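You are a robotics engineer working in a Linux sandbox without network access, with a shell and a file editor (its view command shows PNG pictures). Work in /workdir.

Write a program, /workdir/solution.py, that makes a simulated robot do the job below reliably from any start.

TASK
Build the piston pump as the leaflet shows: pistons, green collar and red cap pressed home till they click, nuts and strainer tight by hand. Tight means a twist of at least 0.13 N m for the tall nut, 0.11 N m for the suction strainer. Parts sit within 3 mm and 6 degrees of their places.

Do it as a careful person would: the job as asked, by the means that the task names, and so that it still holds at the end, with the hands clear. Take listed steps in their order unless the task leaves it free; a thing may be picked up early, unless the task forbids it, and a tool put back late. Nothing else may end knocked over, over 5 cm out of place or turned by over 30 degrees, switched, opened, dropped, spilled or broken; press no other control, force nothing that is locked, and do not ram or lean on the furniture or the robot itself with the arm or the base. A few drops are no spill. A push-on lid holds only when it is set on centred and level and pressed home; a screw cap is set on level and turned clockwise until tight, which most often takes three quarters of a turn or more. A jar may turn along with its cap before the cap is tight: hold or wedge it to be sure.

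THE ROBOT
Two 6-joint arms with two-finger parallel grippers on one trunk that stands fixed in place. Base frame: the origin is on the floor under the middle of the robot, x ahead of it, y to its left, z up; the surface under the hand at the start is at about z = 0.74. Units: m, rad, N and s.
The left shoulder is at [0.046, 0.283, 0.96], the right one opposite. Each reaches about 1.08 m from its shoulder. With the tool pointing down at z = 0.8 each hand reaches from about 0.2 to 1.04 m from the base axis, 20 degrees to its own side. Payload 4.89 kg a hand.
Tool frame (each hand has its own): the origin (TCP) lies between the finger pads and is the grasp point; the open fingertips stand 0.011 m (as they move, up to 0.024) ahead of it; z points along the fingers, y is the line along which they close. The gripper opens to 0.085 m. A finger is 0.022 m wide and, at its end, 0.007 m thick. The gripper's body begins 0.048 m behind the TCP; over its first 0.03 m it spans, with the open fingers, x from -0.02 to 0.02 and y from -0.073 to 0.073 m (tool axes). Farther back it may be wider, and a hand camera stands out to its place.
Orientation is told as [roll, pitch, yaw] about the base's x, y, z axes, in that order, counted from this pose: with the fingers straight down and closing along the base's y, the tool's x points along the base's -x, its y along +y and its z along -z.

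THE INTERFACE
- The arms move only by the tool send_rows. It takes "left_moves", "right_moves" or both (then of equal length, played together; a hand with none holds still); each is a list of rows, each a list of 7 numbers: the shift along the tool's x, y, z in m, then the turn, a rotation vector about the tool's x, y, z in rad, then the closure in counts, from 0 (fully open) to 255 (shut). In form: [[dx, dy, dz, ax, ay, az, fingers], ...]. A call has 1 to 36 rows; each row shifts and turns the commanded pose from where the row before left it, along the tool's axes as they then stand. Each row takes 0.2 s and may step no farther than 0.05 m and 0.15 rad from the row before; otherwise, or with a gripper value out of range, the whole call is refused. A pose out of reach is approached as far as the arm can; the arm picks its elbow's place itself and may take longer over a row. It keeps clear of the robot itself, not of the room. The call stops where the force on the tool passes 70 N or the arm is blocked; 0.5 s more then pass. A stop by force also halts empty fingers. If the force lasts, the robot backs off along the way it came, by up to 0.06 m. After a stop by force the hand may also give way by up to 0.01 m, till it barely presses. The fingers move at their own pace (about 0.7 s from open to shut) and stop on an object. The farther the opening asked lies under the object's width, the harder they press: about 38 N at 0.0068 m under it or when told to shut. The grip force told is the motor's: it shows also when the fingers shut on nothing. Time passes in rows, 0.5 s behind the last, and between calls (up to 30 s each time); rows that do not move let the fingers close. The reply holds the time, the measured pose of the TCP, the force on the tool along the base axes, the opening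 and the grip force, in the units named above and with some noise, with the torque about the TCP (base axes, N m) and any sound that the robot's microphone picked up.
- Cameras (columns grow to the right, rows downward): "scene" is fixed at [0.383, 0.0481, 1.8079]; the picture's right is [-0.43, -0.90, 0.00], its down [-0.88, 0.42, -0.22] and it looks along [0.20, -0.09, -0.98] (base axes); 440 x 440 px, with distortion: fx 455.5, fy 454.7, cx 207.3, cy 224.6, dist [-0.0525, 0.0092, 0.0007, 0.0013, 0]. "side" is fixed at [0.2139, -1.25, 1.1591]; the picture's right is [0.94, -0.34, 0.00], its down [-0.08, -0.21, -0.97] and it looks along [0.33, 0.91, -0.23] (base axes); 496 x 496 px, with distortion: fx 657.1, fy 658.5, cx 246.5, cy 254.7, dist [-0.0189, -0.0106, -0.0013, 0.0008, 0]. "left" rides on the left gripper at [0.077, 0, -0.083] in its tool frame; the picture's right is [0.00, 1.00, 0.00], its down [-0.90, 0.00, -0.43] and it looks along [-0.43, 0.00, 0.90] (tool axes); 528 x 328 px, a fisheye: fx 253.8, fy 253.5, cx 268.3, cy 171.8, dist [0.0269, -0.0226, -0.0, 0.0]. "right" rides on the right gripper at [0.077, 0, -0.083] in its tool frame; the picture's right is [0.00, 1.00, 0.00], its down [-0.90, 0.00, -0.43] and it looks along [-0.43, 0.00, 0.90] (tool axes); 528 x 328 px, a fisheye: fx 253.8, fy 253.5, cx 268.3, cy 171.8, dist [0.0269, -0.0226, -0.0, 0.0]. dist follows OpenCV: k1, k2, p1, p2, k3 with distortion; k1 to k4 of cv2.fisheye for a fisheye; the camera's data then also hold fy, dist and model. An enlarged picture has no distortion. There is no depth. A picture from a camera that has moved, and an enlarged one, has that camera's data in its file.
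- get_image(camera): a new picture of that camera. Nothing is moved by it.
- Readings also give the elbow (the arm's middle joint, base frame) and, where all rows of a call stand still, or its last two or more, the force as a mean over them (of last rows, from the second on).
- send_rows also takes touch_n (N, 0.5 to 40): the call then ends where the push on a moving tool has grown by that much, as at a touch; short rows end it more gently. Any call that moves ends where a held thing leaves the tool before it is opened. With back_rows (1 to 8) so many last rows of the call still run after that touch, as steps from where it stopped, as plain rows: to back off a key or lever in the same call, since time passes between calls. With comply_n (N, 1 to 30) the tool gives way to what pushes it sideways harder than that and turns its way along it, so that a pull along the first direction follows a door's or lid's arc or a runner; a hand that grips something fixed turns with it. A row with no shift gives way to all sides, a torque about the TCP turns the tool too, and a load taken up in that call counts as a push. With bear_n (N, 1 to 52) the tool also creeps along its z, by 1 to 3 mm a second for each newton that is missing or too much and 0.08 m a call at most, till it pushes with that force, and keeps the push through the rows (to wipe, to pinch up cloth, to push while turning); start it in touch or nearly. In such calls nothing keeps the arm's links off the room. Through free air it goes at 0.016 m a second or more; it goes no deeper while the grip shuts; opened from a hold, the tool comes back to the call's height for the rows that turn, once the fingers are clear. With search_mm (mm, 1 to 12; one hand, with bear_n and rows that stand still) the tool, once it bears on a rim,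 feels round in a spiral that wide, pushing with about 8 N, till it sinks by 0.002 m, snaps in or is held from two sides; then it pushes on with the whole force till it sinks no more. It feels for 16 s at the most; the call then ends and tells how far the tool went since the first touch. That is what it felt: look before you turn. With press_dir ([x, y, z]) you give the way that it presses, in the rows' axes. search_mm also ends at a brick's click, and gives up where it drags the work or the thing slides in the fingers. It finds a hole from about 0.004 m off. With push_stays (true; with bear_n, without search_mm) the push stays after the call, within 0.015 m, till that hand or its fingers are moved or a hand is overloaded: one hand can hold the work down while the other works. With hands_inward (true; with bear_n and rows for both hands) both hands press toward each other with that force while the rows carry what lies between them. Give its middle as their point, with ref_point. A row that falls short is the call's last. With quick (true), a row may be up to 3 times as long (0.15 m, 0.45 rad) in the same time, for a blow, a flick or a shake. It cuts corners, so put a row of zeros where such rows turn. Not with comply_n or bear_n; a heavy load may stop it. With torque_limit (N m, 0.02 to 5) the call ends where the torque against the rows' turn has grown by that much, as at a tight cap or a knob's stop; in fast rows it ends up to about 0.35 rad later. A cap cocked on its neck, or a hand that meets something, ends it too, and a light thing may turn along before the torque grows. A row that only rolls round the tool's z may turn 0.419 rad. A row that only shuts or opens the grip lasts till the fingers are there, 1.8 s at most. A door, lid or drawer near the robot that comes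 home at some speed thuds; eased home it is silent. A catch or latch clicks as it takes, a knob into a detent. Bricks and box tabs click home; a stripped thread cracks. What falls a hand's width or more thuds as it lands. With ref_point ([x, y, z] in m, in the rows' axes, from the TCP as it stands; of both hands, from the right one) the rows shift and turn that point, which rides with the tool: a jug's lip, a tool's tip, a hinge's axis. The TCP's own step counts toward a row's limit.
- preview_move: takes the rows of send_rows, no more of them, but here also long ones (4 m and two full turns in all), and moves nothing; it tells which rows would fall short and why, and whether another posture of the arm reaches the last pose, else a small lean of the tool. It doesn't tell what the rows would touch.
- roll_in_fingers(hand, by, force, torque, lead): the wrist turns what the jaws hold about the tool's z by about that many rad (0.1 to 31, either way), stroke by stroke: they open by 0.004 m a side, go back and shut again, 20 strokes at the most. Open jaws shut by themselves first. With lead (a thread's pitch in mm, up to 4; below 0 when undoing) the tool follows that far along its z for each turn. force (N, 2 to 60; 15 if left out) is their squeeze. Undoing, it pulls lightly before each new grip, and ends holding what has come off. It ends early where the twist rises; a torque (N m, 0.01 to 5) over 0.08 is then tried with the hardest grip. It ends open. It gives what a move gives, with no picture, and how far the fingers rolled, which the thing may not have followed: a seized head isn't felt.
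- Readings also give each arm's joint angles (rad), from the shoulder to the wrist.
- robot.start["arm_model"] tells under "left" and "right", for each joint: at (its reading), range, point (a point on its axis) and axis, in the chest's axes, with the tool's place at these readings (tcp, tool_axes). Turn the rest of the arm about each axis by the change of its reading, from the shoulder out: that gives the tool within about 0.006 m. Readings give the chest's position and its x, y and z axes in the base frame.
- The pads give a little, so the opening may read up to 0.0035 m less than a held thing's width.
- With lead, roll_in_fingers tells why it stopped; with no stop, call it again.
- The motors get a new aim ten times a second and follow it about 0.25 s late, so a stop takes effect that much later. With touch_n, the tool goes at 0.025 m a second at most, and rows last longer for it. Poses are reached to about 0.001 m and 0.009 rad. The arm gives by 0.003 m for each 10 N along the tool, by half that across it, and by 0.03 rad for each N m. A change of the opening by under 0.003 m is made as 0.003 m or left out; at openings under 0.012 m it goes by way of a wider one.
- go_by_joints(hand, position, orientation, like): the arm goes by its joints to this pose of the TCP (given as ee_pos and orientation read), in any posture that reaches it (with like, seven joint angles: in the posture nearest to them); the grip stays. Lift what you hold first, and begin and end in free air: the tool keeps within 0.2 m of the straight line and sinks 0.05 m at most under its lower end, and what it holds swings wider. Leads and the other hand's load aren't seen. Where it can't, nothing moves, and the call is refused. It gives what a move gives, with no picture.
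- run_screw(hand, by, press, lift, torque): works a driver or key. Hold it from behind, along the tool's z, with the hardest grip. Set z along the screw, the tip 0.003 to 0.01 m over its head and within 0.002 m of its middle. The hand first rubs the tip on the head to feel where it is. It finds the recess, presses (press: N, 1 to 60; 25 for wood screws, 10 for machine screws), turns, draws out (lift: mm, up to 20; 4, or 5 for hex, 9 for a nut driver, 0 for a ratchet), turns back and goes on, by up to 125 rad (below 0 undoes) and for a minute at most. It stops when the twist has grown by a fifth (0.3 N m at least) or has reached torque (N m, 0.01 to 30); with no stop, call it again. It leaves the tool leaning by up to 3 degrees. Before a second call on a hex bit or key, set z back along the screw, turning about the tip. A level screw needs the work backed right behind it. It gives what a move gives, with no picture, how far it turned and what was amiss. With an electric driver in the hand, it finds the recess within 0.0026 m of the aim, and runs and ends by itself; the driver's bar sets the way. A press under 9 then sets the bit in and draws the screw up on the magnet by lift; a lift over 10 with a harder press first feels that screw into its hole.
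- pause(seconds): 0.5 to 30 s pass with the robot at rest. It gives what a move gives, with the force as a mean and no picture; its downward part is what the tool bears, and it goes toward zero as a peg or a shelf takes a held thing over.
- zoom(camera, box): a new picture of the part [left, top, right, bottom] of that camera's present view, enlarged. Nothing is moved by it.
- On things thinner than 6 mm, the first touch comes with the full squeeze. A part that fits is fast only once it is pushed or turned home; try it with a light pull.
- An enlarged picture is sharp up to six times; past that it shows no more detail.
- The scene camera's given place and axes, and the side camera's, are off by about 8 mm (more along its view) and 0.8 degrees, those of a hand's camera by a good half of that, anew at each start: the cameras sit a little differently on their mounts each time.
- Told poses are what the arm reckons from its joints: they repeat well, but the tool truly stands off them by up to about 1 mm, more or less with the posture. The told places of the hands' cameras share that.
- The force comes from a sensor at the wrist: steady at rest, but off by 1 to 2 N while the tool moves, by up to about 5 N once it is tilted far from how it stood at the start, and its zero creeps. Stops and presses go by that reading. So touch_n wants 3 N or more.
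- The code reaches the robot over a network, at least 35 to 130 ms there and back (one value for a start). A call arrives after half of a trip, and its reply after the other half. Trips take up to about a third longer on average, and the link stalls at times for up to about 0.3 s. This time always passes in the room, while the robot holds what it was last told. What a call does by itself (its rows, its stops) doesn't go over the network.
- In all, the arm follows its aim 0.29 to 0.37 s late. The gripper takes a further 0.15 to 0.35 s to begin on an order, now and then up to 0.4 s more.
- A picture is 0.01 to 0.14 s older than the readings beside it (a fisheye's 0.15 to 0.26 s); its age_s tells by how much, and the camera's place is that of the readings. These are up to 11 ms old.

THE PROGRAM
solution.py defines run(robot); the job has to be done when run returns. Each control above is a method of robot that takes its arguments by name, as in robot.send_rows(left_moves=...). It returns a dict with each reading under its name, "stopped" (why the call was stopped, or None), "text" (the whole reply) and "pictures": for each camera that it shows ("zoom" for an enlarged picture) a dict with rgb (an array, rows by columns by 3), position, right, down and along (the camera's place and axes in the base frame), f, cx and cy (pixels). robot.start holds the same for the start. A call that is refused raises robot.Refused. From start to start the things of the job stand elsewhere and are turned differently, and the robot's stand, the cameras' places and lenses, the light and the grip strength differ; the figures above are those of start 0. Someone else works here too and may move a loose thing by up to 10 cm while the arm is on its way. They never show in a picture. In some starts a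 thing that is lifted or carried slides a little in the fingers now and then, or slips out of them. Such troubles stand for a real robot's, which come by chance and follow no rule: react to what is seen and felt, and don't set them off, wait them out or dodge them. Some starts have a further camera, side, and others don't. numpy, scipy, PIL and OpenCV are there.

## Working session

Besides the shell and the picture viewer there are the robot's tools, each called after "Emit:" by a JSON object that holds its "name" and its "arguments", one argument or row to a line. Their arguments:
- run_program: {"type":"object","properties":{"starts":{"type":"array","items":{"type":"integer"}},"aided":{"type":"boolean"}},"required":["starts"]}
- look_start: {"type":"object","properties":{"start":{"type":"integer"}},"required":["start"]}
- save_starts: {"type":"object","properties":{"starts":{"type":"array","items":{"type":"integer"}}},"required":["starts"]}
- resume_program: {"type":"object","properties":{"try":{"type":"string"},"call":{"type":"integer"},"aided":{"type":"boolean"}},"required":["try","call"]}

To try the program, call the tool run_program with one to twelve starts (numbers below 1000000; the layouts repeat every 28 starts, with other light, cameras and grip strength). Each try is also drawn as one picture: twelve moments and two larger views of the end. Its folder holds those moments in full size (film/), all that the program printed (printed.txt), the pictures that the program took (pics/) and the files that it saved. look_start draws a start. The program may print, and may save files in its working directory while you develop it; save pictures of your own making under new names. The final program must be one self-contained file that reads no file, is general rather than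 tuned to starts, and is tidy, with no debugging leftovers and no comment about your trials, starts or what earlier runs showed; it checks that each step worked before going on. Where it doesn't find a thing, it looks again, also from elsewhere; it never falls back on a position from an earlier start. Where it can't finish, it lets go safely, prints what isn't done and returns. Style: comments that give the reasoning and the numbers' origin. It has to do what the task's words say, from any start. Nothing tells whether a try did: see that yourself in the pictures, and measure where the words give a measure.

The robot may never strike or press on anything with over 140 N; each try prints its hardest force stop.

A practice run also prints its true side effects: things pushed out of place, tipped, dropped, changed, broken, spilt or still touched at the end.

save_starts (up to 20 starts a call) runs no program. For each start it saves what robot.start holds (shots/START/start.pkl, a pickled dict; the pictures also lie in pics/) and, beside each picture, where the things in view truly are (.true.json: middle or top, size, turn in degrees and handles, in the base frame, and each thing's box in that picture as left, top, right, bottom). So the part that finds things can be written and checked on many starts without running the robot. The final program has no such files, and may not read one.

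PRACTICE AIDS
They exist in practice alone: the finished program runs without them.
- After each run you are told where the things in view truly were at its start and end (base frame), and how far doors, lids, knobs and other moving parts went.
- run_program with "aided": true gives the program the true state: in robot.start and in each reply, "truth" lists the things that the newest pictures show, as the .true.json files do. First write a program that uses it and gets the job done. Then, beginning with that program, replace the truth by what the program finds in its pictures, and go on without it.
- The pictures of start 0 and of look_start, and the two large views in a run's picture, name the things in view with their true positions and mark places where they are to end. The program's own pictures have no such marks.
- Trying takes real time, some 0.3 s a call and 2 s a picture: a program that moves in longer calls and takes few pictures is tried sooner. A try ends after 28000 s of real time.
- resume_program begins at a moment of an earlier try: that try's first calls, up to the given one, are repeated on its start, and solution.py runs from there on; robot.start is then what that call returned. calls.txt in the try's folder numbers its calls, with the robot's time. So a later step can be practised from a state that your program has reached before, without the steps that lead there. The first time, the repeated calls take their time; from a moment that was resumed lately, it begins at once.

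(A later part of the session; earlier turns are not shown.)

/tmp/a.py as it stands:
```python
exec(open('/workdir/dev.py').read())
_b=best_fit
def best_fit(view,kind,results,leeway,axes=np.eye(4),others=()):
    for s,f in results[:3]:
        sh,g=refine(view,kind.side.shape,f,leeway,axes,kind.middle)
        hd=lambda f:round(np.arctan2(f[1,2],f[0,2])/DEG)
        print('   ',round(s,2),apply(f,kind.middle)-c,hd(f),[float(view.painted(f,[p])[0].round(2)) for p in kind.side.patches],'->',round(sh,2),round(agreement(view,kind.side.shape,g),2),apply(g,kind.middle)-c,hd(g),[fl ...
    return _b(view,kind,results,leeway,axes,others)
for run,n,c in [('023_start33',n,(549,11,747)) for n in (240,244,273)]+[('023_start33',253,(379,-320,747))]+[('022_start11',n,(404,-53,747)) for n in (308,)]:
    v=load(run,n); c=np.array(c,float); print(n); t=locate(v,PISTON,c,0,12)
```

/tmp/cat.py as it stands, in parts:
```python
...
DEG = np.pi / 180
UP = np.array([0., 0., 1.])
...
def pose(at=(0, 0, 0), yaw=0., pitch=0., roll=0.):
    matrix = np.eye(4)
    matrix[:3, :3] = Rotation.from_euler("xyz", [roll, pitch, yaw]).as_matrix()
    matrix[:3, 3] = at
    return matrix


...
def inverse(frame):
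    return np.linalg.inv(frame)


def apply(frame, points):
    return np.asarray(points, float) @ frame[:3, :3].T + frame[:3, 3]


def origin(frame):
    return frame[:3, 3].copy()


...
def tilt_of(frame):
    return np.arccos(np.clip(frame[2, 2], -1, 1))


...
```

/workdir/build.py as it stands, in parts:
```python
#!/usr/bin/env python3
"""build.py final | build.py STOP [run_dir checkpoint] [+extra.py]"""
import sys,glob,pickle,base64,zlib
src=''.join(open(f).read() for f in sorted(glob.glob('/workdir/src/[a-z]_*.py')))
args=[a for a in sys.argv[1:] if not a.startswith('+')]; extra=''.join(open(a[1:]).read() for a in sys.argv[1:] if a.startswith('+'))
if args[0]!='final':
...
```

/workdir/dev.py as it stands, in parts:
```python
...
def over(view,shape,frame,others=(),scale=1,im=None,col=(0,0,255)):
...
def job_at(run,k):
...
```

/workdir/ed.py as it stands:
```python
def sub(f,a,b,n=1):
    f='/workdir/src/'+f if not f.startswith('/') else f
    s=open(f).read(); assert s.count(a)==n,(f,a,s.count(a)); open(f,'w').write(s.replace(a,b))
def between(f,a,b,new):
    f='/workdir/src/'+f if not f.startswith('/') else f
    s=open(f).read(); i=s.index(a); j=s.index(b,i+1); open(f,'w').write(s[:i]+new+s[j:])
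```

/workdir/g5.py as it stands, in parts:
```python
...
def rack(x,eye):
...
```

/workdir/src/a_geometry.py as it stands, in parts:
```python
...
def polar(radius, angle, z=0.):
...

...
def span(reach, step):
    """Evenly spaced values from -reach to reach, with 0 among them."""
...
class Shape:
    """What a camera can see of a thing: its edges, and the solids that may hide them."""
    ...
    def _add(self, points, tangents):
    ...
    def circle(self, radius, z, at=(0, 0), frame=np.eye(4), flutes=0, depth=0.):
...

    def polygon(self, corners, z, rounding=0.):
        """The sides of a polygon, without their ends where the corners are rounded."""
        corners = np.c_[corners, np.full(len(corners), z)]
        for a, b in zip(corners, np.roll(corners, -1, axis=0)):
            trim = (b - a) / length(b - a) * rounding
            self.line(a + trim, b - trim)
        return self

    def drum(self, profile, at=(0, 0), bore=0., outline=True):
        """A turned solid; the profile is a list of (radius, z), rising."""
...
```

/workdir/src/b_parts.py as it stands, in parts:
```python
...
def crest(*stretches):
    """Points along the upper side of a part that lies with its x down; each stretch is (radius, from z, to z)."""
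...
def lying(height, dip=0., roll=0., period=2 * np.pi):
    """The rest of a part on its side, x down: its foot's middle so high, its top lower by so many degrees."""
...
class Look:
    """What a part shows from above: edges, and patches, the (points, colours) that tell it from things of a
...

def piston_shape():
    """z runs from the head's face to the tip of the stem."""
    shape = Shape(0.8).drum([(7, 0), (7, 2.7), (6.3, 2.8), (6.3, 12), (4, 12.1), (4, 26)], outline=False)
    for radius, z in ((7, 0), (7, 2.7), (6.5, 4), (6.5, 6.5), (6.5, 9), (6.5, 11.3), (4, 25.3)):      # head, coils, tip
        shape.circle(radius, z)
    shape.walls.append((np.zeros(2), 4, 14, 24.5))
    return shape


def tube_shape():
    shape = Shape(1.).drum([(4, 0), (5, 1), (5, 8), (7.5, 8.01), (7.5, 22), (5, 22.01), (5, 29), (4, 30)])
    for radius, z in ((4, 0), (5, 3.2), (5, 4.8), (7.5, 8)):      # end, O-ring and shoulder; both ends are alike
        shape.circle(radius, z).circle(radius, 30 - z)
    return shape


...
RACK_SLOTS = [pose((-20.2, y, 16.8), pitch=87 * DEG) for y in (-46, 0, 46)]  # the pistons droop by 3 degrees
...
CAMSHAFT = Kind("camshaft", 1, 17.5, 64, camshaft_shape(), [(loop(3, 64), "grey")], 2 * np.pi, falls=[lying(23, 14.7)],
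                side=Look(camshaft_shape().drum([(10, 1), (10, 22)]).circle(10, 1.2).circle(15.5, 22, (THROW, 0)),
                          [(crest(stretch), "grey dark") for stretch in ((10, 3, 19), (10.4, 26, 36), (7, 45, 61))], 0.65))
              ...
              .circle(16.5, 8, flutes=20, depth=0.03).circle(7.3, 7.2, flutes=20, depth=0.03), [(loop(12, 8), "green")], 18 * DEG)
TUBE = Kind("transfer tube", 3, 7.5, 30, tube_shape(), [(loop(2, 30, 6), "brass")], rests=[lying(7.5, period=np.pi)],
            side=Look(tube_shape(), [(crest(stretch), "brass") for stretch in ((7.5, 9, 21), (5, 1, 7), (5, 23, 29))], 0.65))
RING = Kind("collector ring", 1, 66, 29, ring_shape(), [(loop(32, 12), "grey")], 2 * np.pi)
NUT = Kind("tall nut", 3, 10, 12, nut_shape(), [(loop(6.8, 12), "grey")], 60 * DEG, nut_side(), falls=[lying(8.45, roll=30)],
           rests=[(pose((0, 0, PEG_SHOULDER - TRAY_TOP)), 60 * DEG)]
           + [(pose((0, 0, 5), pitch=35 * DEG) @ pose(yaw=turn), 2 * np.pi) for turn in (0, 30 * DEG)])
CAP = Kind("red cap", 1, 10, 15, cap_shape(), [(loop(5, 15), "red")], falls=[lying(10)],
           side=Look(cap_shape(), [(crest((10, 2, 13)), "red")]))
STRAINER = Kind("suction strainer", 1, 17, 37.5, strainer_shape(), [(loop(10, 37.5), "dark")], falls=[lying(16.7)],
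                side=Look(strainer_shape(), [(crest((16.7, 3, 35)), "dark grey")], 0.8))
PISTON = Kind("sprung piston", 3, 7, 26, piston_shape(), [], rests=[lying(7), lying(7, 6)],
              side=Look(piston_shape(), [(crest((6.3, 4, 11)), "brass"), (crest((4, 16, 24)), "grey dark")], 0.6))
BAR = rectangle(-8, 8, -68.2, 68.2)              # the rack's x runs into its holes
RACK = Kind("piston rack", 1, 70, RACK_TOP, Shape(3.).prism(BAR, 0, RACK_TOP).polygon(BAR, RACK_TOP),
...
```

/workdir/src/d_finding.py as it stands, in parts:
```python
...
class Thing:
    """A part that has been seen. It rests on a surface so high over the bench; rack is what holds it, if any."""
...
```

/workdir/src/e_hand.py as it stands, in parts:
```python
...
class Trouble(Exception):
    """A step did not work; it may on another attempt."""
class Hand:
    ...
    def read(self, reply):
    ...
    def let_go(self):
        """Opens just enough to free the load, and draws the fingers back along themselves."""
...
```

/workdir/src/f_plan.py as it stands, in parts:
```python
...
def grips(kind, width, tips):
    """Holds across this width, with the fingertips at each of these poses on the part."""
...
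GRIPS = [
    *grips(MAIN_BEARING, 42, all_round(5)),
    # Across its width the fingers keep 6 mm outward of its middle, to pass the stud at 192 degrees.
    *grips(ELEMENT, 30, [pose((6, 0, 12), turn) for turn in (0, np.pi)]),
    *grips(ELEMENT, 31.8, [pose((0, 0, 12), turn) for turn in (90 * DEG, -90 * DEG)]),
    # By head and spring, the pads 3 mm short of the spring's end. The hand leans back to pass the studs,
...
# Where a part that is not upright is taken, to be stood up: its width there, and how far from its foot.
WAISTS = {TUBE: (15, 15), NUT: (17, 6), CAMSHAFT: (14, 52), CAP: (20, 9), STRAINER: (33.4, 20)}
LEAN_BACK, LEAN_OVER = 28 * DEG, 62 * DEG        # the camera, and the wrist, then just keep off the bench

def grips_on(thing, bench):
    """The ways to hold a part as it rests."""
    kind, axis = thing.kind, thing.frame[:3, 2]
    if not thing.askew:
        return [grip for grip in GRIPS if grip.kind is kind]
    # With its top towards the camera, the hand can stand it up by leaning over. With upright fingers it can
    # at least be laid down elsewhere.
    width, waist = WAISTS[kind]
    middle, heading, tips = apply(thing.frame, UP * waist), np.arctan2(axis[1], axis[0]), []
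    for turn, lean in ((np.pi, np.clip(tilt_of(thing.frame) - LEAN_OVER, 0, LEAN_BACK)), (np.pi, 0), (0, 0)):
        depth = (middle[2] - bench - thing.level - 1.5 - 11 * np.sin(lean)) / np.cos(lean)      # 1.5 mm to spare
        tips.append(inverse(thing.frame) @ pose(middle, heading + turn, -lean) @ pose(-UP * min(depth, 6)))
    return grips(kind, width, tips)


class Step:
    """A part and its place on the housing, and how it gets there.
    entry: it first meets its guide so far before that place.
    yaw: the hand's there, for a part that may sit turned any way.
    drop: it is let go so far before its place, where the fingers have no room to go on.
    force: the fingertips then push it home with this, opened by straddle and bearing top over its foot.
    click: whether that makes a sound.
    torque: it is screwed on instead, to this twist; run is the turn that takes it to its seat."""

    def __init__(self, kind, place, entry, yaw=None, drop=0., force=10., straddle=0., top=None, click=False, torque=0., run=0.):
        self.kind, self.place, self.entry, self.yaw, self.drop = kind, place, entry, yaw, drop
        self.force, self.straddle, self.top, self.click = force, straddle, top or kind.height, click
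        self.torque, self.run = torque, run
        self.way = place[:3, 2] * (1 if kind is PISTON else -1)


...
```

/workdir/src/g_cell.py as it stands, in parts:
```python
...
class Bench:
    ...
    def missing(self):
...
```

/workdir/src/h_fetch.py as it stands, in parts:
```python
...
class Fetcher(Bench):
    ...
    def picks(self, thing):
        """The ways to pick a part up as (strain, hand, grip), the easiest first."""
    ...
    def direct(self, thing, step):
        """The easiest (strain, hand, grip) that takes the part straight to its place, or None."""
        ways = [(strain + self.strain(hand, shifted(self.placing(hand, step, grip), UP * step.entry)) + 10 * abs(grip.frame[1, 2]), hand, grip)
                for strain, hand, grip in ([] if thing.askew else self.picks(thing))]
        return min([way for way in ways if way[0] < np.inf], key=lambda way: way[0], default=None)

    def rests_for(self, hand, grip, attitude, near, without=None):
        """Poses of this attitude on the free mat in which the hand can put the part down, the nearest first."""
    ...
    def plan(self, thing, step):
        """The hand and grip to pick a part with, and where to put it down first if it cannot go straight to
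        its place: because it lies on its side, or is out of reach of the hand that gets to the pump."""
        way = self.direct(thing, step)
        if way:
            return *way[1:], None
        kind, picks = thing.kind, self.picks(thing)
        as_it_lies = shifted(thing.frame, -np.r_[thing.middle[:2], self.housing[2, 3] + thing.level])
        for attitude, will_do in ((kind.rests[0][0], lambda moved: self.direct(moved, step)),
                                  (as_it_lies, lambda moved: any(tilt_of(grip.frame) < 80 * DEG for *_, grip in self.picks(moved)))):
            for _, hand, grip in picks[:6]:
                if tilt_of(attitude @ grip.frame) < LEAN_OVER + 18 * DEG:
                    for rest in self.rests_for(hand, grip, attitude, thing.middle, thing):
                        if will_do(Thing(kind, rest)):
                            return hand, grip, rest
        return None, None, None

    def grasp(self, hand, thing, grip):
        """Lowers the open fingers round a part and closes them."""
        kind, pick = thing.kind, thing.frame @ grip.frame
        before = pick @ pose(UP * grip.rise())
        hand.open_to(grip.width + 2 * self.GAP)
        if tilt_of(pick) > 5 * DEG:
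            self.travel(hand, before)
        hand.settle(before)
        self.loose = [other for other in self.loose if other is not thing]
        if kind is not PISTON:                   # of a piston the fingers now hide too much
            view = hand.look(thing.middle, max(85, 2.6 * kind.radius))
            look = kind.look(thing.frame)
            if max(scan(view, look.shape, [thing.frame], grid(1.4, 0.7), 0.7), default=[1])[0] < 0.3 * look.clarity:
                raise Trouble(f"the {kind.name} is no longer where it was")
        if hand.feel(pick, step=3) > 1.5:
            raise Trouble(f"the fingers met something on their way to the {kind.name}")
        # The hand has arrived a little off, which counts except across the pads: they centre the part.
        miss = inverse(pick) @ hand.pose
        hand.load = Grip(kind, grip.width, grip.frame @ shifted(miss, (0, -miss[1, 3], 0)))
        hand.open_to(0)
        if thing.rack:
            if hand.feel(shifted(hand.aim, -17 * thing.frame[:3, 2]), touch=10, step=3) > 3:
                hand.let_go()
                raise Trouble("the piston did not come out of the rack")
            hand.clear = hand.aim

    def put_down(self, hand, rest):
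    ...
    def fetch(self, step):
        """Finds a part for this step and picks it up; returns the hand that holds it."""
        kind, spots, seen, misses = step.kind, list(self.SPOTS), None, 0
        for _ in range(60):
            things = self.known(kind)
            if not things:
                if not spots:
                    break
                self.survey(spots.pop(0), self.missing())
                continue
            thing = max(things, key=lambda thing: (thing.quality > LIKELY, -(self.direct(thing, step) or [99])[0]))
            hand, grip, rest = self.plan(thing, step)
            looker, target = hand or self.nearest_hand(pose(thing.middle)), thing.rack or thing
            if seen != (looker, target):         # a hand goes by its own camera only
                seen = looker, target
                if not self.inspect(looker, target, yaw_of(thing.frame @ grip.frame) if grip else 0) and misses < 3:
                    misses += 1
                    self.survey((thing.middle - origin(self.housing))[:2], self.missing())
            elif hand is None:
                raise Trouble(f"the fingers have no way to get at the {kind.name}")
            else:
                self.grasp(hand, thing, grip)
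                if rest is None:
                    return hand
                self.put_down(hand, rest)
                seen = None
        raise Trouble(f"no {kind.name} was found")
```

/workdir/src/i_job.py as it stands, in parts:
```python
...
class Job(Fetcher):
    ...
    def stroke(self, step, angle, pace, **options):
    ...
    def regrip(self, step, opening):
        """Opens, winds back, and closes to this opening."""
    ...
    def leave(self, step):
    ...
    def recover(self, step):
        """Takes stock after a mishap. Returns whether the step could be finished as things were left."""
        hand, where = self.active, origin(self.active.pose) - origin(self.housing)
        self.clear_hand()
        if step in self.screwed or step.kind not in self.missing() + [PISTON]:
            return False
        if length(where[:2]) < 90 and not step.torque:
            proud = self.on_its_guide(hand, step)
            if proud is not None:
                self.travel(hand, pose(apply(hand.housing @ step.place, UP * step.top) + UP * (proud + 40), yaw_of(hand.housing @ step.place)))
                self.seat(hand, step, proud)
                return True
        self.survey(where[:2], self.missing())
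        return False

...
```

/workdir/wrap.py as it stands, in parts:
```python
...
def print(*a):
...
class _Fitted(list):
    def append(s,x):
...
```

```bash
cd /workdir && cat > /tmp/e.py <<'E'
exec(open('/workdir/ed.py').read())
sub('a_geometry.py','''    def polygon(''','''    def arcs(self, *circles):
        """The upper parts of circles (radius, z) round a thing that lies with its x down."""
        for radius, z in circles:
            angles = np.pi + span(0.8, self.spacing / radius)
            self._add([polar(radius, angle, z) for angle in angles], [polar(1, angle + np.pi / 2) for angle in angles])
        return self

    def flanks(self, *stretches):
        """Outlines (radius, from z, to z) round the z axis."""
        self.walls += [(np.zeros(2), *stretch) for stretch in stretches]
        return self

    def polygon(''')
between('b_parts.py','def piston_shape','def tube_shape','''def piston_shape():
    """z runs from the head's face to the tip of the stem, of whose 8 mm only the middle 6.8 shine."""
    shape = Shape(0.8).drum([(7, 0), (7, 2.7), (6.3, 2.8), (6.3, 12), (3.4, 12.1), (3.4, 26)], outline=False).circle(7, 0)
    return shape.arcs((7, 2.7), (6.5, 4), (6.5, 6.5), (6.5, 9), (6.5, 11.3), (4, 25.3)).flanks((3.4, 14, 24.5), (6.4, 1, 11))


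def tube_side():
    shape = Shape(1.).drum([(4, 0), (4.6, 1), (4.6, 8), (6.9, 8.01), (6.9, 22), (4.6, 22.01), (4.6, 29), (4, 30)])
    for radius, z in ((4.5, 0.4), (5, 3.2), (5, 4.8), (7.5, 8)):
        shape.arcs((radius, z), (radius, 30 - z))
    return Look(shape, [(crest(stretch), "brass") for stretch in ((7.5, 9, 21), (5, 1, 7), (5, 23, 29))], 0.8)


''')
sub('b_parts.py','''rests=[lying(7.5, period=np.pi)],
            side=Look(tube_shape(), [(crest(stretch), "brass") for stretch in ((7.5, 9, 21), (5, 1, 7), (5, 23, 29))], 0.65))''','''side=tube_side(), rests=[lying(7.5, period=np.pi)])''')
E
python3 /tmp/e.py; python3 /tmp/a.py | cut -c1-200 | awk 'NR%7<3'; python3 t18.py
```

```text
240
    0.29 [-3.31  1.1  -1.14] 169 [0.949999988079071, 1.0] -> 0.78 0.3 [-3.1   1.29 -1.14] 171 [0.9700000286102295, 1.0]
    0.19 [-3.31  3.31 -2.5 ] 178 [0.7900000214576721, 0.9700000286102295] -> 0.55 0.18 [-3.19  3.65 -2.49] 176 [0.7799999713897705, 0.9399999976158142]
244
    0.19 [-2.54  0.   -1.14] 167 [0.9700000286102295, 1.0] -> 0.71 0.14 [-2.9   0.45 -1.14] 171 [1.0, 1.0]
    0.15 [-1.27  0.   -2.5 ] -180 [0.8999999761581421, 0.9700000286102295] -> 0.62 0.14 [-1.88 -0.25 -2.5 ] 180 [0.9800000190734863, 0.9200000166893005]
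273
    0.26 [ 0.   -3.83 -0.01] 169 [1.0, 0.949999988079071] -> 0.81 0.31 [-0.47 -4.18 -0.02] 172 [1.0, 0.7099999785423279]
    0.2 [ 0.   -1.28 -1.37] -180 [0.8500000238418579, 0.8999999761581421] -> 0.57 0.21 [ 0.02 -1.47 -1.37] -179 [0.8600000143051147, 0.8399999737739563]
253
    0.23 [ 1.18  0.   -0.01] -170 [0.6700000166893005, 1.0] -> 0.71 0.25 [ 0.95  0.55 -0.01] -172 [0.5899999737739563, 1.0]
    0.17 [ 4.7   0.   -1.37] -160 [0.47999998927116394, 0.7900000214576721] -> 0.67 0.26 [ 4.69  0.06 -1.37] -162 [0.46000000834465027, 0.8399999737739563]
308
    0.29 [ 1.2   0.   -1.37] 25 [0.6600000262260437, 1.0] -> 0.68 0.3 [ 1.41  0.1  -1.37] 28 [0.7099999785423279, 0.9900000095367432]
    0.13 [ 1.2   0.   -2.73] 15 [0.6600000262260437, 0.9300000071525574] -> 0.57 0.14 [ 1.19  0.2  -2.73] 16 [0.6299999952316284, 0.9599999785423279]
277 camshaft (0.69, array([ 1.99, -1.  ,  1.87]), 105, 1, array([1.], dtype=float32)) 1.3
280 camshaft (0.67, array([ 1.66, -1.04,  1.87]), 105, 2, array([1.], dtype=float32)) 1.4
301 transfer tube (0.48, array([ 2.25, -0.81, -0.5 ]), 90, -88, array([0.83], dtype=float32)) 0.3
304 transfer tube (0.61, array([ 1.84, -0.79, -0.51]), 90, -89, array([0.59], dtype=float32)) 0.3
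313 transfer tube (0.65, array([ 1.82, -0.04, -0.51]), 90, 1, array([0.82], dtype=float32)) 0.4
316 transfer tube (0.54, array([ 1.98, -0.64, -0.51]), 90, 3, array([0.72], dtype=float32)) 0.3
319 sprung piston (0.92, array([ 1.71, -0.96, -1.38]), 96, -169, array([0.92], dtype=float32)) 0.6
322 sprung piston (0.96, array([ 0.68, -0.6 , -0.01]), 90, -170, array([0.92], dtype=float32)) 0.7
325 tall nut (0.91, array([ 1.95, -0.17, -0.01]), 0, -156, array([1.], dtype=float32)) 1.1
328 tall nut (0.81, array([ 1.25, -0.23, -0.01]), 0, 50, array([1.], dtype=float32)) 1.0
331 sprung piston (0.87, array([ 1.07,  0.03, -0.01]), 90, 168, array([0.96], dtype=float32)) 0.6
334 sprung piston (0.86, array([ 1.75, -0.46, -1.38]), 96, 171, array([0.77], dtype=float32)) 0.7
337 tall nut (0.75, array([1.65, 0.08, 0.44]), 90, 12, array([1.], dtype=float32)) 0.9
340 tall nut (0.76, array([ 0.63, -0.11,  0.44]), 90, 11, array([1.], dtype=float32)) 0.8
261 sprung piston (0.92, array([-1.94,  1.04, -1.24]), 96, 33, array([1.], dtype=float32)) 0.7
264 sprung piston (0.83, array([-1.24,  1.28,  0.12]), 90, 33, array([0.8], dtype=float32)) 0.6
311 sprung piston (0.9, array([ 1.06, -0.44, -2.73]), 96, 33, array([1.], dtype=float32)) 0.7
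314 sprung piston (0.8, array([ 1.1 , -0.39, -2.73]), 96, 29, array([0.78], dtype=float32)) 0.7
320 sprung piston (0.81, array([ 1.16, -0.32, -2.73]), 96, 32, array([1.], dtype=float32)) 0.7
323 sprung piston (0.77, array([ 1.09,  0.01, -1.37]), 90, 32, array([0.71], dtype=float32)) 0.6
```

```bash
cd /workdir && cat > /tmp/e.py <<'E'
exec(open('/workdir/ed.py').read())
sub('b_parts.py','rests=[lying(7), lying(7, 6)]','rests=[lying(7, 1)]')
sub('b_parts.py','''[(4, 0), (4.6, 1), (4.6, 8), (6.9, 8.01), (6.9, 22), (4.6, 22.01), (4.6, 29), (4, 30)]''','''[(4, 0), (5, 1), (5, 8), (7.5, 8.01), (7.5, 22), (5, 22.01), (5, 29), (4, 30)]''')
sub('b_parts.py','''(5, 23, 29))], 0.8)''','''(5, 23, 29))], 0.65)''')
E
python3 /tmp/e.py;  python3 t18.py | grep -E "tube|piston"; python3 t19.py 023_start33 232 236 240 244 253 257 261 269 273 | grep "^  "; python3 t19.py 022_start11 258 267 308 317 | grep "^  "
```

```text
301 transfer tube (0.58, array([-0.36, -1.06, -0.52]), 90, -91, array([0.72], dtype=float32)) 0.3
304 transfer tube (0.56, array([ 0.83, -0.67, -0.51]), 90, -84, array([0.6], dtype=float32)) 0.4
313 transfer tube (0.92, array([ 1.91, -0.59, -0.51]), 90, 1, array([0.83], dtype=float32)) 0.3
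316 transfer tube (0.64, array([ 2.01, -0.87, -0.51]), 90, 3, array([0.75], dtype=float32)) 0.3
319 sprung piston (0.92, array([ 0.95, -0.93, -0.24]), 91, -169, array([1.], dtype=float32)) 0.4
322 sprung piston (0.98, array([ 0.79, -0.51, -0.23]), 91, -170, array([0.9], dtype=float32)) 0.4
331 sprung piston (1.02, array([ 0.76,  0.09, -0.24]), 91, 168, array([0.92], dtype=float32)) 0.4
334 sprung piston (0.82, array([ 0.76, -0.11, -0.24]), 91, 168, array([0.86], dtype=float32)) 0.4
261 sprung piston (0.77, array([-1.89,  1.04, -0.11]), 91, 34, array([0.94], dtype=float32)) 0.4
264 sprung piston (0.9, array([-1.16,  1.44, -0.11]), 91, 32, array([0.83], dtype=float32)) 0.4
311 sprung piston (0.84, array([ 1.73, -0.8 , -1.6 ]), 91, 29, array([1.], dtype=float32)) 0.4
314 sprung piston (0.77, array([ 1.13,  0.11, -1.6 ]), 91, 32, array([0.72], dtype=float32)) 0.4
320 sprung piston (0.85, array([ 1.14,  0.08, -1.6 ]), 91, 32, array([1.], dtype=float32)) 0.4
323 sprung piston (0.74, array([ 1.03, -0.03, -1.6 ]), 91, 32, array([0.72], dtype=float32)) 0.4
   253 [('camshaft', 0.85, [450, -449, 755], 105)]
   261 [('camshaft', 0.82, [450, -449, 755], 105)]
   269 [('camshaft', 0.77, [450, -449, 755], 105)]
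   236 [('sprung piston', 0.83, [546, 11, 746], 91)]
   240 [('sprung piston', 0.91, [546, 12, 746], 91)]
   244 [('sprung piston', 0.74, [546, 12, 746], 91)]
   253 [('sprung piston', 0.77, [380, -319, 747], 91)]
   269 [('sprung piston', 0.62, [510, -517, 747], 91)]
   273 [('sprung piston', 0.92, [548, 7, 747], 91)]
   232 [('transfer tube', 0.4, [678, 167, 754], 0)]
   240 [('transfer tube', 0.63, [772, -52, 754], 0), ('transfer tube', 0.43, [554, 10, 754], 0)]
   253 [('transfer tube', 0.93, [463, -360, 747], 90)]
   261 [('transfer tube', 0.88, [463, -360, 747], 90)]
   269 [('transfer tube', 1.0, [463, -360, 747], 90), ('transfer tube', 0.87, [510, -511, 747], 90)]
   253 [('red cap', 0.79, [633, -481, 750], 90)]
   257 [('red cap', 0.62, [633, -481, 750], 90)]
   261 [('red cap', 0.81, [633, -481, 750], 90)]
   269 [('red cap', 0.74, [633, -481, 750], 90)]
   236 [('suction strainer', 0.53, [444, 28, 756], 90)]
   244 [('suction strainer', 0.54, [445, 31, 756], 90)]
   253 [('suction strainer', 0.82, [408, -239, 759], 0)]
   232 [('tall nut', 0.82, [593, 57, 745], 0)]
   236 [('tall nut', 0.91, [594, 56, 745], 0), ('tall nut', 0.8, [432, 15, 747], 90), ('tall nut', 0.5, [461, 130, 749], 35), ('tall nut', 0.44, [539, 19, 749], 35)]
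   240 [('tall nut', 0.84, [594, 56, 745], 0), ('tall nut', 0.74, [544, 14, 747], 90)]
   244 [('tall nut', 0.9, [594, 56, 745], 0), ('tall nut', 0.82, [461, 127, 747], 90), ('tall nut', 0.75, [597, -11, 747], 90), ('tall nut', 0.68, [439, 25, 747], 90)]
   253 [('tall nut', 0.91, [570, -293, 762], 0)]
   257 [('tall nut', 0.39, [856, -380, 748], 90)]
   261 [('tall nut', 0.47, [667, -415, 748], 90), ('tall nut', 0.43, [629, -498, 748], 90)]
   269 [('tall nut', 0.85, [570, -293, 762], 0)]
   273 [('tall nut', 0.81, [570, -292, 762], 0), ('tall nut', 0.77, [606, 11, 748], 90)]
   267 [('camshaft', 0.73, [347, -99, 772], 0)]
   308 [('camshaft', 0.71, [350, -101, 771], 0)]
   317 [('camshaft', 0.72, [350, -101, 771], 0)]
   258 [('sprung piston', 0.87, [403, -53, 747], 91)]
   267 [('sprung piston', 0.93, [402, -51, 747], 91)]
   308 [('sprung piston', 0.8, [405, -53, 745], 91)]
   317 [('sprung piston', 0.88, [406, -54, 745], 91)]
   258 [('transfer tube', 1.0, [416, 7, 748], 90), ('transfer tube', 0.76, [366, -207, 755], 0)]
   267 [('transfer tube', 0.77, [415, 5, 748], 90), ('transfer tube', 0.65, [366, -207, 755], 0)]
   308 [('transfer tube', 0.85, [419, 5, 746], 90)]
   317 [('transfer tube', 0.81, [418, 4, 746], 90), ('transfer tube', 0.68, [369, -209, 754], 0)]
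   258 [('suction strainer', 0.78, [421, -184, 759], 0)]
   267 [('suction strainer', 0.82, [421, -185, 759], 0)]
   317 [('suction strainer', 0.8, [424, -186, 757], 0)]
   258 [('tall nut', 0.83, [568, -246, 762], 0), ('tall nut', 0.44, [394, -58, 749], 90)]
   267 [('tall nut', 0.83, [567, -246, 762], 0)]
   308 [('tall nut', 0.56, [604, 67, 749], 35)]
   317 [('tall nut', 0.84, [571, -248, 761], 0)]
```

```bash
cd /workdir && cat > /tmp/e.py <<'E'
exec(open('/workdir/ed.py').read())
between('b_parts.py','def tube_side','def tube_shape','')
sub('b_parts.py','''side=tube_side(), rests=[lying(7.5, period=np.pi)])''','''rests=[lying(7.5, period=np.pi)],
            side=Look(tube_shape(), [(crest(stretch), "brass") for stretch in ((7.5, 9, 21), (5, 1, 7), (5, 23, 29))], 0.65))''')
sub('b_parts.py','"grey dark")], 0.6))\nBAR','"grey dark")], 0.65))\nBAR')
between('f_plan.py','def grips_on','class Step','''def grips_on(thing, bench):
    """The ways to hold a part as it rests."""
    kind, axis = thing.kind, thing.frame[:3, 2]
    ready = [grip for grip in GRIPS if grip.kind is kind and not thing.askew]
    if tilt_of(thing.frame) < 15 * DEG:
        return ready

    def hold(width, along, turn, lean=0., aside=0.):
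        middle = apply(thing.frame, UP * along)
        depth = (middle[2] - bench - thing.level - 1.5 - 11 * np.sin(lean)) / np.cos(lean)      # 1.5 mm to spare
        tips = pose(middle, np.arctan2(axis[1], axis[0]) + turn, -lean) @ pose((aside, 0, -min(depth, 6)))
        return grips(kind, width, [inverse(thing.frame) @ tips])[0]
    # With its top towards the camera, the hand can stand it up by leaning over. With upright fingers, or by its
    # ends if it has rolled against something, it can at least be laid down elsewhere.
    return [*ready, hold(*WAISTS[kind], np.pi, np.clip(tilt_of(thing.frame) - LEAN_OVER, 0, LEAN_BACK)),
            *[hold(*WAISTS[kind], turn) for turn in (0, np.pi)],
            *[hold(kind.height, kind.height / 2, turn * DEG, aside=aside)
              for turn in (90, -90) for aside in (-6, 6) if tilt_of(thing.frame) > 60 * DEG]]


''')
sub('f_plan.py','WAISTS = {TUBE: (15, 15),','WAISTS = {TUBE: (15, 15), PISTON: (14, 7),')
sub('h_fetch.py','in ([] if thing.askew else self.picks(thing))]','in self.picks(thing) if grip in GRIPS]')
sub('h_fetch.py','''            hand.clear = hand.aim
''','''            hand.clear = hand.aim
''')
sub('h_fetch.py','''        if thing.rack:
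''','''        if thing.rack:
            self.slots = [slot for slot in self.slots if not np.allclose(thing.rack.frame @ slot, thing.frame)]
''')
sub('h_fetch.py','''                hand.let_go()
                raise Trouble("the piston did not''','''                hand.let_go()
                self.slots = RACK_SLOTS          # to be counted anew
                raise Trouble("the piston did not''')
sub('i_job.py','self.missing() + [PISTON]','self.missing()')
sub('h_fetch.py','''            for _, hand, grip in picks[:6]:
                if tilt_of(attitude @ grip.frame) < LEAN_OVER + 18 * DEG:
                    for rest in self.rests_for(hand, grip, attitude, thing.middle, thing):
                        if will_do(Thing(kind, rest)):
                            return hand, grip, rest
''','''            for _, hand, grip in [way for way in picks if tilt_of(attitude @ way[2].frame) < LEAN_OVER + 18 * DEG][:6]:
                for rest in self.rests_for(hand, grip, attitude, thing.middle, thing):
                    if will_do(Thing(kind, rest)):
                        return hand, grip, rest
''')
sub('h_fetch.py','''any(tilt_of(grip.frame) < 80 * DEG for *_, grip in self.picks(moved))''','''any(tilt_of(grip.frame) < LEAN_OVER + 18 * DEG for *_, grip in self.picks(moved))''')
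E
python3 /tmp/e.py; cat > x_fast.py <<'E'

def _rd(j,step):
    j.regrip(step,j.screwed[step].grip.width-3); j.stroke(step,j.STROKE,0.41,torque_limit=0.15); j.leave(step)
Job.run_down=_rd; Job.tighten_all=lambda j,steps:None
E
cat t17.py | head -40; cat > /tmp/a.py <<'E'
exec(open('/workdir/dev.py').read())
j,steps=job_at('022_start22',4)
st={}
for s in steps: st.setdefault(s.kind,s)
H=origin(j.housing); print(H)
rng=np.random.default_rng(0)
for kind in (PISTON,TUBE,CAMSHAFT,CAP,STRAINER,NUT):
    out=[];t0=time.time()
    for i in range(14):
        p=j.bare[rng.integers(len(j.bare))]
        if p[0]>H[0]+100 or abs(p[1])>550: continue
        rest=(kind.falls or kind.rests[-1:])[0][0]
        th=Thing(kind,pose((*p[:2],H[2]),rng.uniform(-3.14,3.14))@rest); j.loose.append(th)
        seq=''
        for k in range(4):
            hand,grip,r=j.plan(th,st[kind])
            if hand is None: seq+='X'; break
            if r is None: seq+='D'; break
            seq+='u' if tilt_of(r)<.1 else 'l'; j.loose.remove(th); th=Thing(kind,r); j.loose.append(th)
        j.loose.remove(th); out.append(seq)
    print(kind.name,out,round(time.time()-t0))
E
python3 /tmp/a.py
```

```text
from dev import *
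from tr import truth
import sys
class R:
    Refused=Exception
    def __init__(s,i): s.start=pickle.load(open(f'shots/{i}/start.pkl','rb'))
for i in range(28):
    T=truth(i); j=Job(R(i)); t0=time.time()
    P=np.array([p['centre'] for p in T.get('sprung piston',[])])*1e3
    hs=[k for k in T if 'housing' in k]
    if hs: H=np.array(T[hs[0]][0]['centre'])*1e3
    elif len(P)==3: H=P.mean(0)-(102,234,0)
    else: print(i,'no housing',len(P)); continue
    j.housing=pose((H[0],H[1],740)); j.leaflet=H[0]+195
    for h in j.hands: h.housing=j.housing
    j.loose=[Thing(RACK,j.housing@pose((109,234,0)))]
    j.tray=grid(70,3)+H*[1,1,0]+(20,-215,756)
    j.bare=np.array([(x,y,0) for x in range(-200,180,30) for y in range(-600,550,30)])+origin(j.housing)
    for n,ts in T.items():
        if n in NAMED and n!='sprung piston':
            k=NAMED[n]
            for t in ts:
                c=np.array(t['centre'])*1e3; tilt=0 if k is ELEMENT else t['tilt']; tilt=min(tilt,180-tilt)
                f=pose(c,t['yaw']*DEG,tilt*DEG)@pose(-k.middle)
                j.loose.append(Thing(k,f,level=16*(t['foot_top_z'][0]>.75)))
    out=[]
    for st in leaflet():
        th=j.known(st.kind)
        if th:
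            t=max(th,key=lambda t:-(j.direct(t,st) or [99])[0]); h,g,r=j.plan(t,st)
            if h is None: out.append(f'{st.kind.name}:NONE{np.round(t.middle-origin(j.housing))}')
            else:
                room=j.room(t.frame@g.frame,g.width+8,j.around(t.middle,t.rack or t))
                out.append(h.side[0]+(f'({st.kind.name[-6:]} room {room:.0f})' if room<3 and st.kind is not NUT else '')+(f'({st.kind.name[-6:]} tilt {tilt_of(t.frame)/DEG:.0f} {np.round(t.middle-origin(j.housing))[:2]}->{np.round(origin(r)-origin(j.housing))[:2]} lean {tilt_of(r@g.frame)/DEG:.0f})' if r is not None else '')); j.active=h
            if t.rack: j.slots=[s for s in j.slots if not np.allclose(t.rack.frame@s,t.frame)]
            else: j.loose.remove(t)
        else: out.append('-')
        j.fitted.append(st)
    print(i,np.round(H[:2]),' '.join(out),f'{time.time()-t0:.0f}s')
[784.78  33.17 738.71]
sprung piston ['D', 'lD', 'lD', 'D', 'lD', 'D', 'D', 'D'] 2
transfer tube ['uD', 'uD', 'uD', 'uD', 'uD', 'uD', 'luD', 'uD', 'uD', 'uD', 'uD'] 3
camshaft ['luD', 'luD', 'uD', 'uD', 'luD', 'luD', 'uD', 'uD', 'uD', 'uD', 'uD'] 5
red cap ['uD', 'uD', 'luD', 'uD', 'uD', 'uD', 'uD', 'luD', 'uD', 'uD'] 4
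suction strainer ['uD', 'X', 'luD', 'luD', 'uD', 'X', 'uD', 'uD', 'uD'] 6
tall nut ['uD', 'X', 'uD', 'uD', 'luD', 'uD', 'luD', 'uD'] 6
```

```bash
cd /workdir && ./build.py 20 +x_fast.py
```

```text
(no output)
```

Emit:
{"name": "run_program", "arguments": {
  "starts": [0,39]
}}

```text
start 0: the program ran to its end; ended at 662 s after 406 calls; force stops 0; side effects: none; picture: runs/024_start0/film.png
truly, at the start (base frame, m): main bearing middle [0.609, 0.325, 0.746], turned -16.0 degrees; camshaft middle [0.755, -0.184, 0.772], turned -125.0 degrees; cam bearing middle [0.463, 0.159, 0.747], turned 38.0 degrees; pump element middle [0.506, 0.086, 0.753], turned 172.0 degrees; transfer tube middle [0.571, -0.22, 0.755], turned -106.0 degrees; pump element middle [0.664, 0.154, 0.753], turned -174.0 degrees; transfer tube middle [0.557, -0.333, 0.755], turned 67.0 degrees; pump element middle [0.695, 0.322, 0.753], turned -163.0 degrees; transfer tube middle [0.765, -0.295, 0.755], turned -46.0 degrees; collector ring middle [0.687, -0.418, 0.755], turned -175.0 degrees; sprung piston middle [0.735, 0.266, 0.758], turned -90.0 degrees; tall nut middle [0.644, -0.224, 0.762], turned -84.0 degrees; sprung piston middle [0.735, 0.22, 0.758], turned -90.0 degrees; tall nut middle [0.688, -0.212, 0.762], turned -84.0 degrees; sprung piston middle [0.735, 0.174, 0.758], turned -90.0 degrees; tall nut middle [0.641, -0.275, 0.762], turned -88.0 degrees
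truly, at the end (base frame, m): main bearing middle [0.635, -0.016, 0.773], turned -16.0 degrees; camshaft middle [0.635, -0.017, 0.789], turned -92.0 degrees; cam bearing middle [0.635, -0.017, 0.788], turned -6.0 degrees; pump element middle [0.609, -0.06, 0.787], turned 53.0 degrees; transfer tube middle [0.571, -0.22, 0.755], turned -106.0 degrees; pump element middle [0.686, -0.016, 0.787], turned 171.0 degrees; transfer tube middle [0.613, 0.022, 0.808], turned 67.0 degrees; pump element middle [0.609, 0.029, 0.787], turned -44.0 degrees; transfer tube middle [0.679, -0.015, 0.808], turned -52.0 degrees; collector ring middle [0.687, -0.418, 0.755], turned -175.0 degrees; sprung piston middle [0.671, -0.016, 0.788], turned -90.0 degrees; tall nut middle [0.644, -0.224, 0.762], turned -84.0 degrees; sprung piston middle [0.617, 0.016, 0.788], turned 30.0 degrees; tall nut middle [0.688, -0.212, 0.762], turned -84.0 degrees; sprung piston middle [0.617, -0.047, 0.788], turned 150.0 degrees; tall nut middle [0.641, -0.275, 0.762], turned -88.0 degrees
Attempt 1: the pump element is not in the fingers as it should be.
Attempt 1: the fingers have no way to get at the transfer tube.
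Attempt 2: the fingers have no way to get at the transfer tube.
Attempt 3: the fingers have no way to get at the transfer tube.
Attempt 4: the fingers have no way to get at the transfer tube.
Attempt 5: the fingers have no way to get at the transfer tube.
Attempt 6: the fingers have no way to get at the transfer tube.
Attempt 7: the fingers have no way to get at the transfer tube.
Given up: the fingers have no way to get at the transfer tube.
Not done: transfer tube, collector ring, tall nut, tall nut, tall nut, red cap, suction strainer.
fitted 12 calls 406 real 687

start 39: the program ran to its end; ended at 1747 s after 844 calls; force stops 0; side effects: radial strainer is still touched; picture: runs/024_start39/film.png
truly, at the start (base frame, m): main bearing middle [0.653, -0.077, 0.746], turned 103.0 degrees; camshaft middle [0.349, -0.098, 0.772], turned 97.0 degrees; cam bearing middle [0.591, 0.072, 0.747], turned 80.0 degrees; pump element middle [0.553, 0.145, 0.753], turned 173.0 degrees; transfer tube middle [0.417, 0.006, 0.747], turned -101.0 degrees; pump element middle [0.437, 0.068, 0.753], turned -169.0 degrees; transfer tube middle [0.368, -0.208, 0.755], turned 165.0 degrees; pump element middle [0.56, 0.269, 0.753], turned -145.0 degrees; transfer tube middle [0.453, -0.465, 0.755], turned 83.0 degrees; collector ring middle [0.601, -0.447, 0.755], turned -110.0 degrees; sprung piston middle [0.635, 0.216, 0.758], turned -90.0 degrees; tall nut middle [0.569, -0.247, 0.762], turned -70.0 degrees; sprung piston middle [0.635, 0.17, 0.758], turned -90.0 degrees; tall nut middle [0.55, -0.291, 0.762], turned -105.0 degrees; sprung piston middle [0.635, 0.124, 0.758], turned -90.0 degrees; tall nut middle [0.503, -0.328, 0.77], turned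 -90.0 degrees
truly, at the end (base frame, m): main bearing middle [0.535, -0.065, 0.773], turned 105.0 degrees; camshaft middle [0.535, -0.067, 0.789], turned -85.0 degrees; cam bearing middle [0.534, -0.067, 0.788], turned 50.0 degrees; pump element middle [0.51, -0.021, 0.787], turned -69.0 degrees; transfer tube middle [0.513, -0.103, 0.808], turned -166.0 degrees; pump element middle [0.586, -0.065, 0.787], turned 179.0 degrees; transfer tube middle [0.579, -0.065, 0.808], turned 145.0 degrees; pump element middle [0.51, -0.109, 0.787], turned 88.0 degrees; transfer tube middle [0.513, -0.027, 0.808], turned 100.0 degrees; collector ring middle [0.534, -0.065, 0.829], turned -90.0 degrees; sprung piston middle [0.517, -0.096, 0.788], turned 150.0 degrees; tall nut middle [0.562, -0.017, 0.84], turned -74.0 degrees; sprung piston middle [0.517, -0.034, 0.788], turned 30.0 degrees; tall nut middle [0.562, -0.112, 0.84], turned -142.0 degrees; sprung piston middle [0.571, -0.065, 0.788], turned -90.0 degrees; tall nut middle [0.481, -0.076, 0.84], turned -75.0 degrees
Attempt 1: the pump element is not in the fingers as it should be.
Attempt 1: the camshaft is not in the fingers as it should be.
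Attempt 1: the green collar is no longer where it was.
Attempt 1: the suction strainer does not go into its place.
Attempt 2: the suction strainer does not go into its place.
Attempt 3: the suction strainer does not go into its place.
Attempt 4: the suction strainer does not go into its place.
Attempt 5: the suction strainer does not go into its place.
Attempt 6: the suction strainer does not go into its place.
Attempt 7: the suction strainer is not in the fingers as it should be.
Given up: the suction strainer is not in the fingers as it should be.
Given up: the right arm did not get where it was sent: out of reach.
Not done: suction strainer.
fitted 18 calls 844 real 2601
```

```bash
cd /workdir; for r in 024_start0 024_start39; do echo == $r; grep -n -E "PRINT|left the tool|SLID|checkpoint" runs/$r/log.txt | cut -c1-250; done
```

```text
== 024_start0
72:==== checkpoint 0 call 60 real 142s
102:==== checkpoint 1 call 81 real 175s
122:96  left=12 c=255 | t181 at[ 35.3 168.9 147.1   4.6  -0.1   0.2] err[-21.7 168.9  53.3] F[ 0.  -0.1  0.9] Tq[0.01 0.02 0.  ] w0.0 f27.6 || stopped in row 5 (left hand): the held thing left the tool; the commanded pose is now the measured one EXTR
123:PRINT Attempt 1: the pump element is not in the fingers as it should be.
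158:==== checkpoint 2 call 121 real 229s
192:==== checkpoint 3 call 145 real 268s
226:==== checkpoint 4 call 169 real 305s
261:==== checkpoint 5 call 196 real 341s
292:==== checkpoint 6 call 219 real 375s
325:==== checkpoint 7 call 244 real 416s
363:==== checkpoint 8 call 271 real 453s
399:==== checkpoint 9 call 297 real 493s
433:==== checkpoint 10 call 321 real 539s
468:==== checkpoint 11 call 345 real 584s
507:==== checkpoint 12 call 373 real 637s
520:PRINT Attempt 1: the fingers have no way to get at the transfer tube.
529:PRINT Attempt 2: the fingers have no way to get at the transfer tube.
538:PRINT Attempt 3: the fingers have no way to get at the transfer tube.
547:PRINT Attempt 4: the fingers have no way to get at the transfer tube.
556:PRINT Attempt 5: the fingers have no way to get at the transfer tube.
565:PRINT Attempt 6: the fingers have no way to get at the transfer tube.
574:PRINT Attempt 7: the fingers have no way to get at the transfer tube.
575:PRINT Given up: the fingers have no way to get at the transfer tube.
578:PRINT Not done: transfer tube, collector ring, tall nut, tall nut, tall nut, red cap, suction strainer.
== 024_start39
72:==== checkpoint 0 call 60 real 141s
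101:==== checkpoint 1 call 80 real 171s
136:==== checkpoint 2 call 105 real 209s
171:==== checkpoint 3 call 130 real 266s
190:144  right=34 c=255 | t266 at[  3.1 169.7 146.4  56.8  -0.1   0.1] err[ 28.  213.9  53. ] F[0.5 0.5 0.2] Tq[-0.08  0.08 -0.01] w0.0 f29.1 || heard: thud / stopped in row 17 (right hand): the held thing left the tool; the commanded pose is now the
191:PRINT Attempt 1: the pump element is not in the fingers as it should be.
228:==== checkpoint 4 call 171 real 328s
261:==== checkpoint 5 call 196 real 365s
296:==== checkpoint 6 call 223 real 405s
329:==== checkpoint 7 call 248 real 441s
350:263  right=36 c=255 | t478 at[-185.5  -34.7  177.7 -173.8    0.2    0. ] err[-185.6  -34.7   60.5] F[-0.2 -0.1  0.4] Tq[ 0.01 -0.03 -0.02] w0.0 f29.0 || stopped in row 4 (right hand): the held thing left the tool; the commanded pose is now the me
351:PRINT Attempt 1: the camshaft is not in the fingers as it should be.
389:==== checkpoint 8 call 290 real 526s
423:==== checkpoint 9 call 314 real 570s
439:PRINT Attempt 1: the green collar is no longer where it was.
474:==== checkpoint 10 call 350 real 643s
509:==== checkpoint 11 call 374 real 689s
547:==== checkpoint 12 call 401 real 748s
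623:==== checkpoint 13 call 456 real 844s
661:==== checkpoint 14 call 484 real 894s
709:==== checkpoint 15 call 512 real 977s
748:==== checkpoint 16 call 537 real 1057s
787:==== checkpoint 17 call 562 real 1163s
822:==== checkpoint 18 call 586 real 1226s
879:PRINT Attempt 1: the suction strainer does not go into its place.
937:PRINT Attempt 2: the suction strainer does not go into its place.
998:PRINT Attempt 3: the suction strainer does not go into its place.
1055:PRINT Attempt 4: the suction strainer does not go into its place.
1112:PRINT Attempt 5: the suction strainer does not go into its place.
1169:PRINT Attempt 6: the suction strainer does not go into its place.
1172:842  right=34 c=255 | t1741 at[112.8   2.5 163.8  77.7   0.    0. ] err[-42.2  -1.4  98.9] F[-1.1  1.2  0.1] Tq[-0.18 -0.17  0.01] w0.0 f20.9 || stopped in row 18 (right hand): the held thing left the tool; the commanded pose is now the measured
1173:PRINT Attempt 7: the suction strainer is not in the fingers as it should be.
1174:PRINT Given up: the suction strainer is not in the fingers as it should be.
1177:PRINT Given up: the right arm did not get where it was sent: out of reach.
1178:PRINT Not done: suction strainer.
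```

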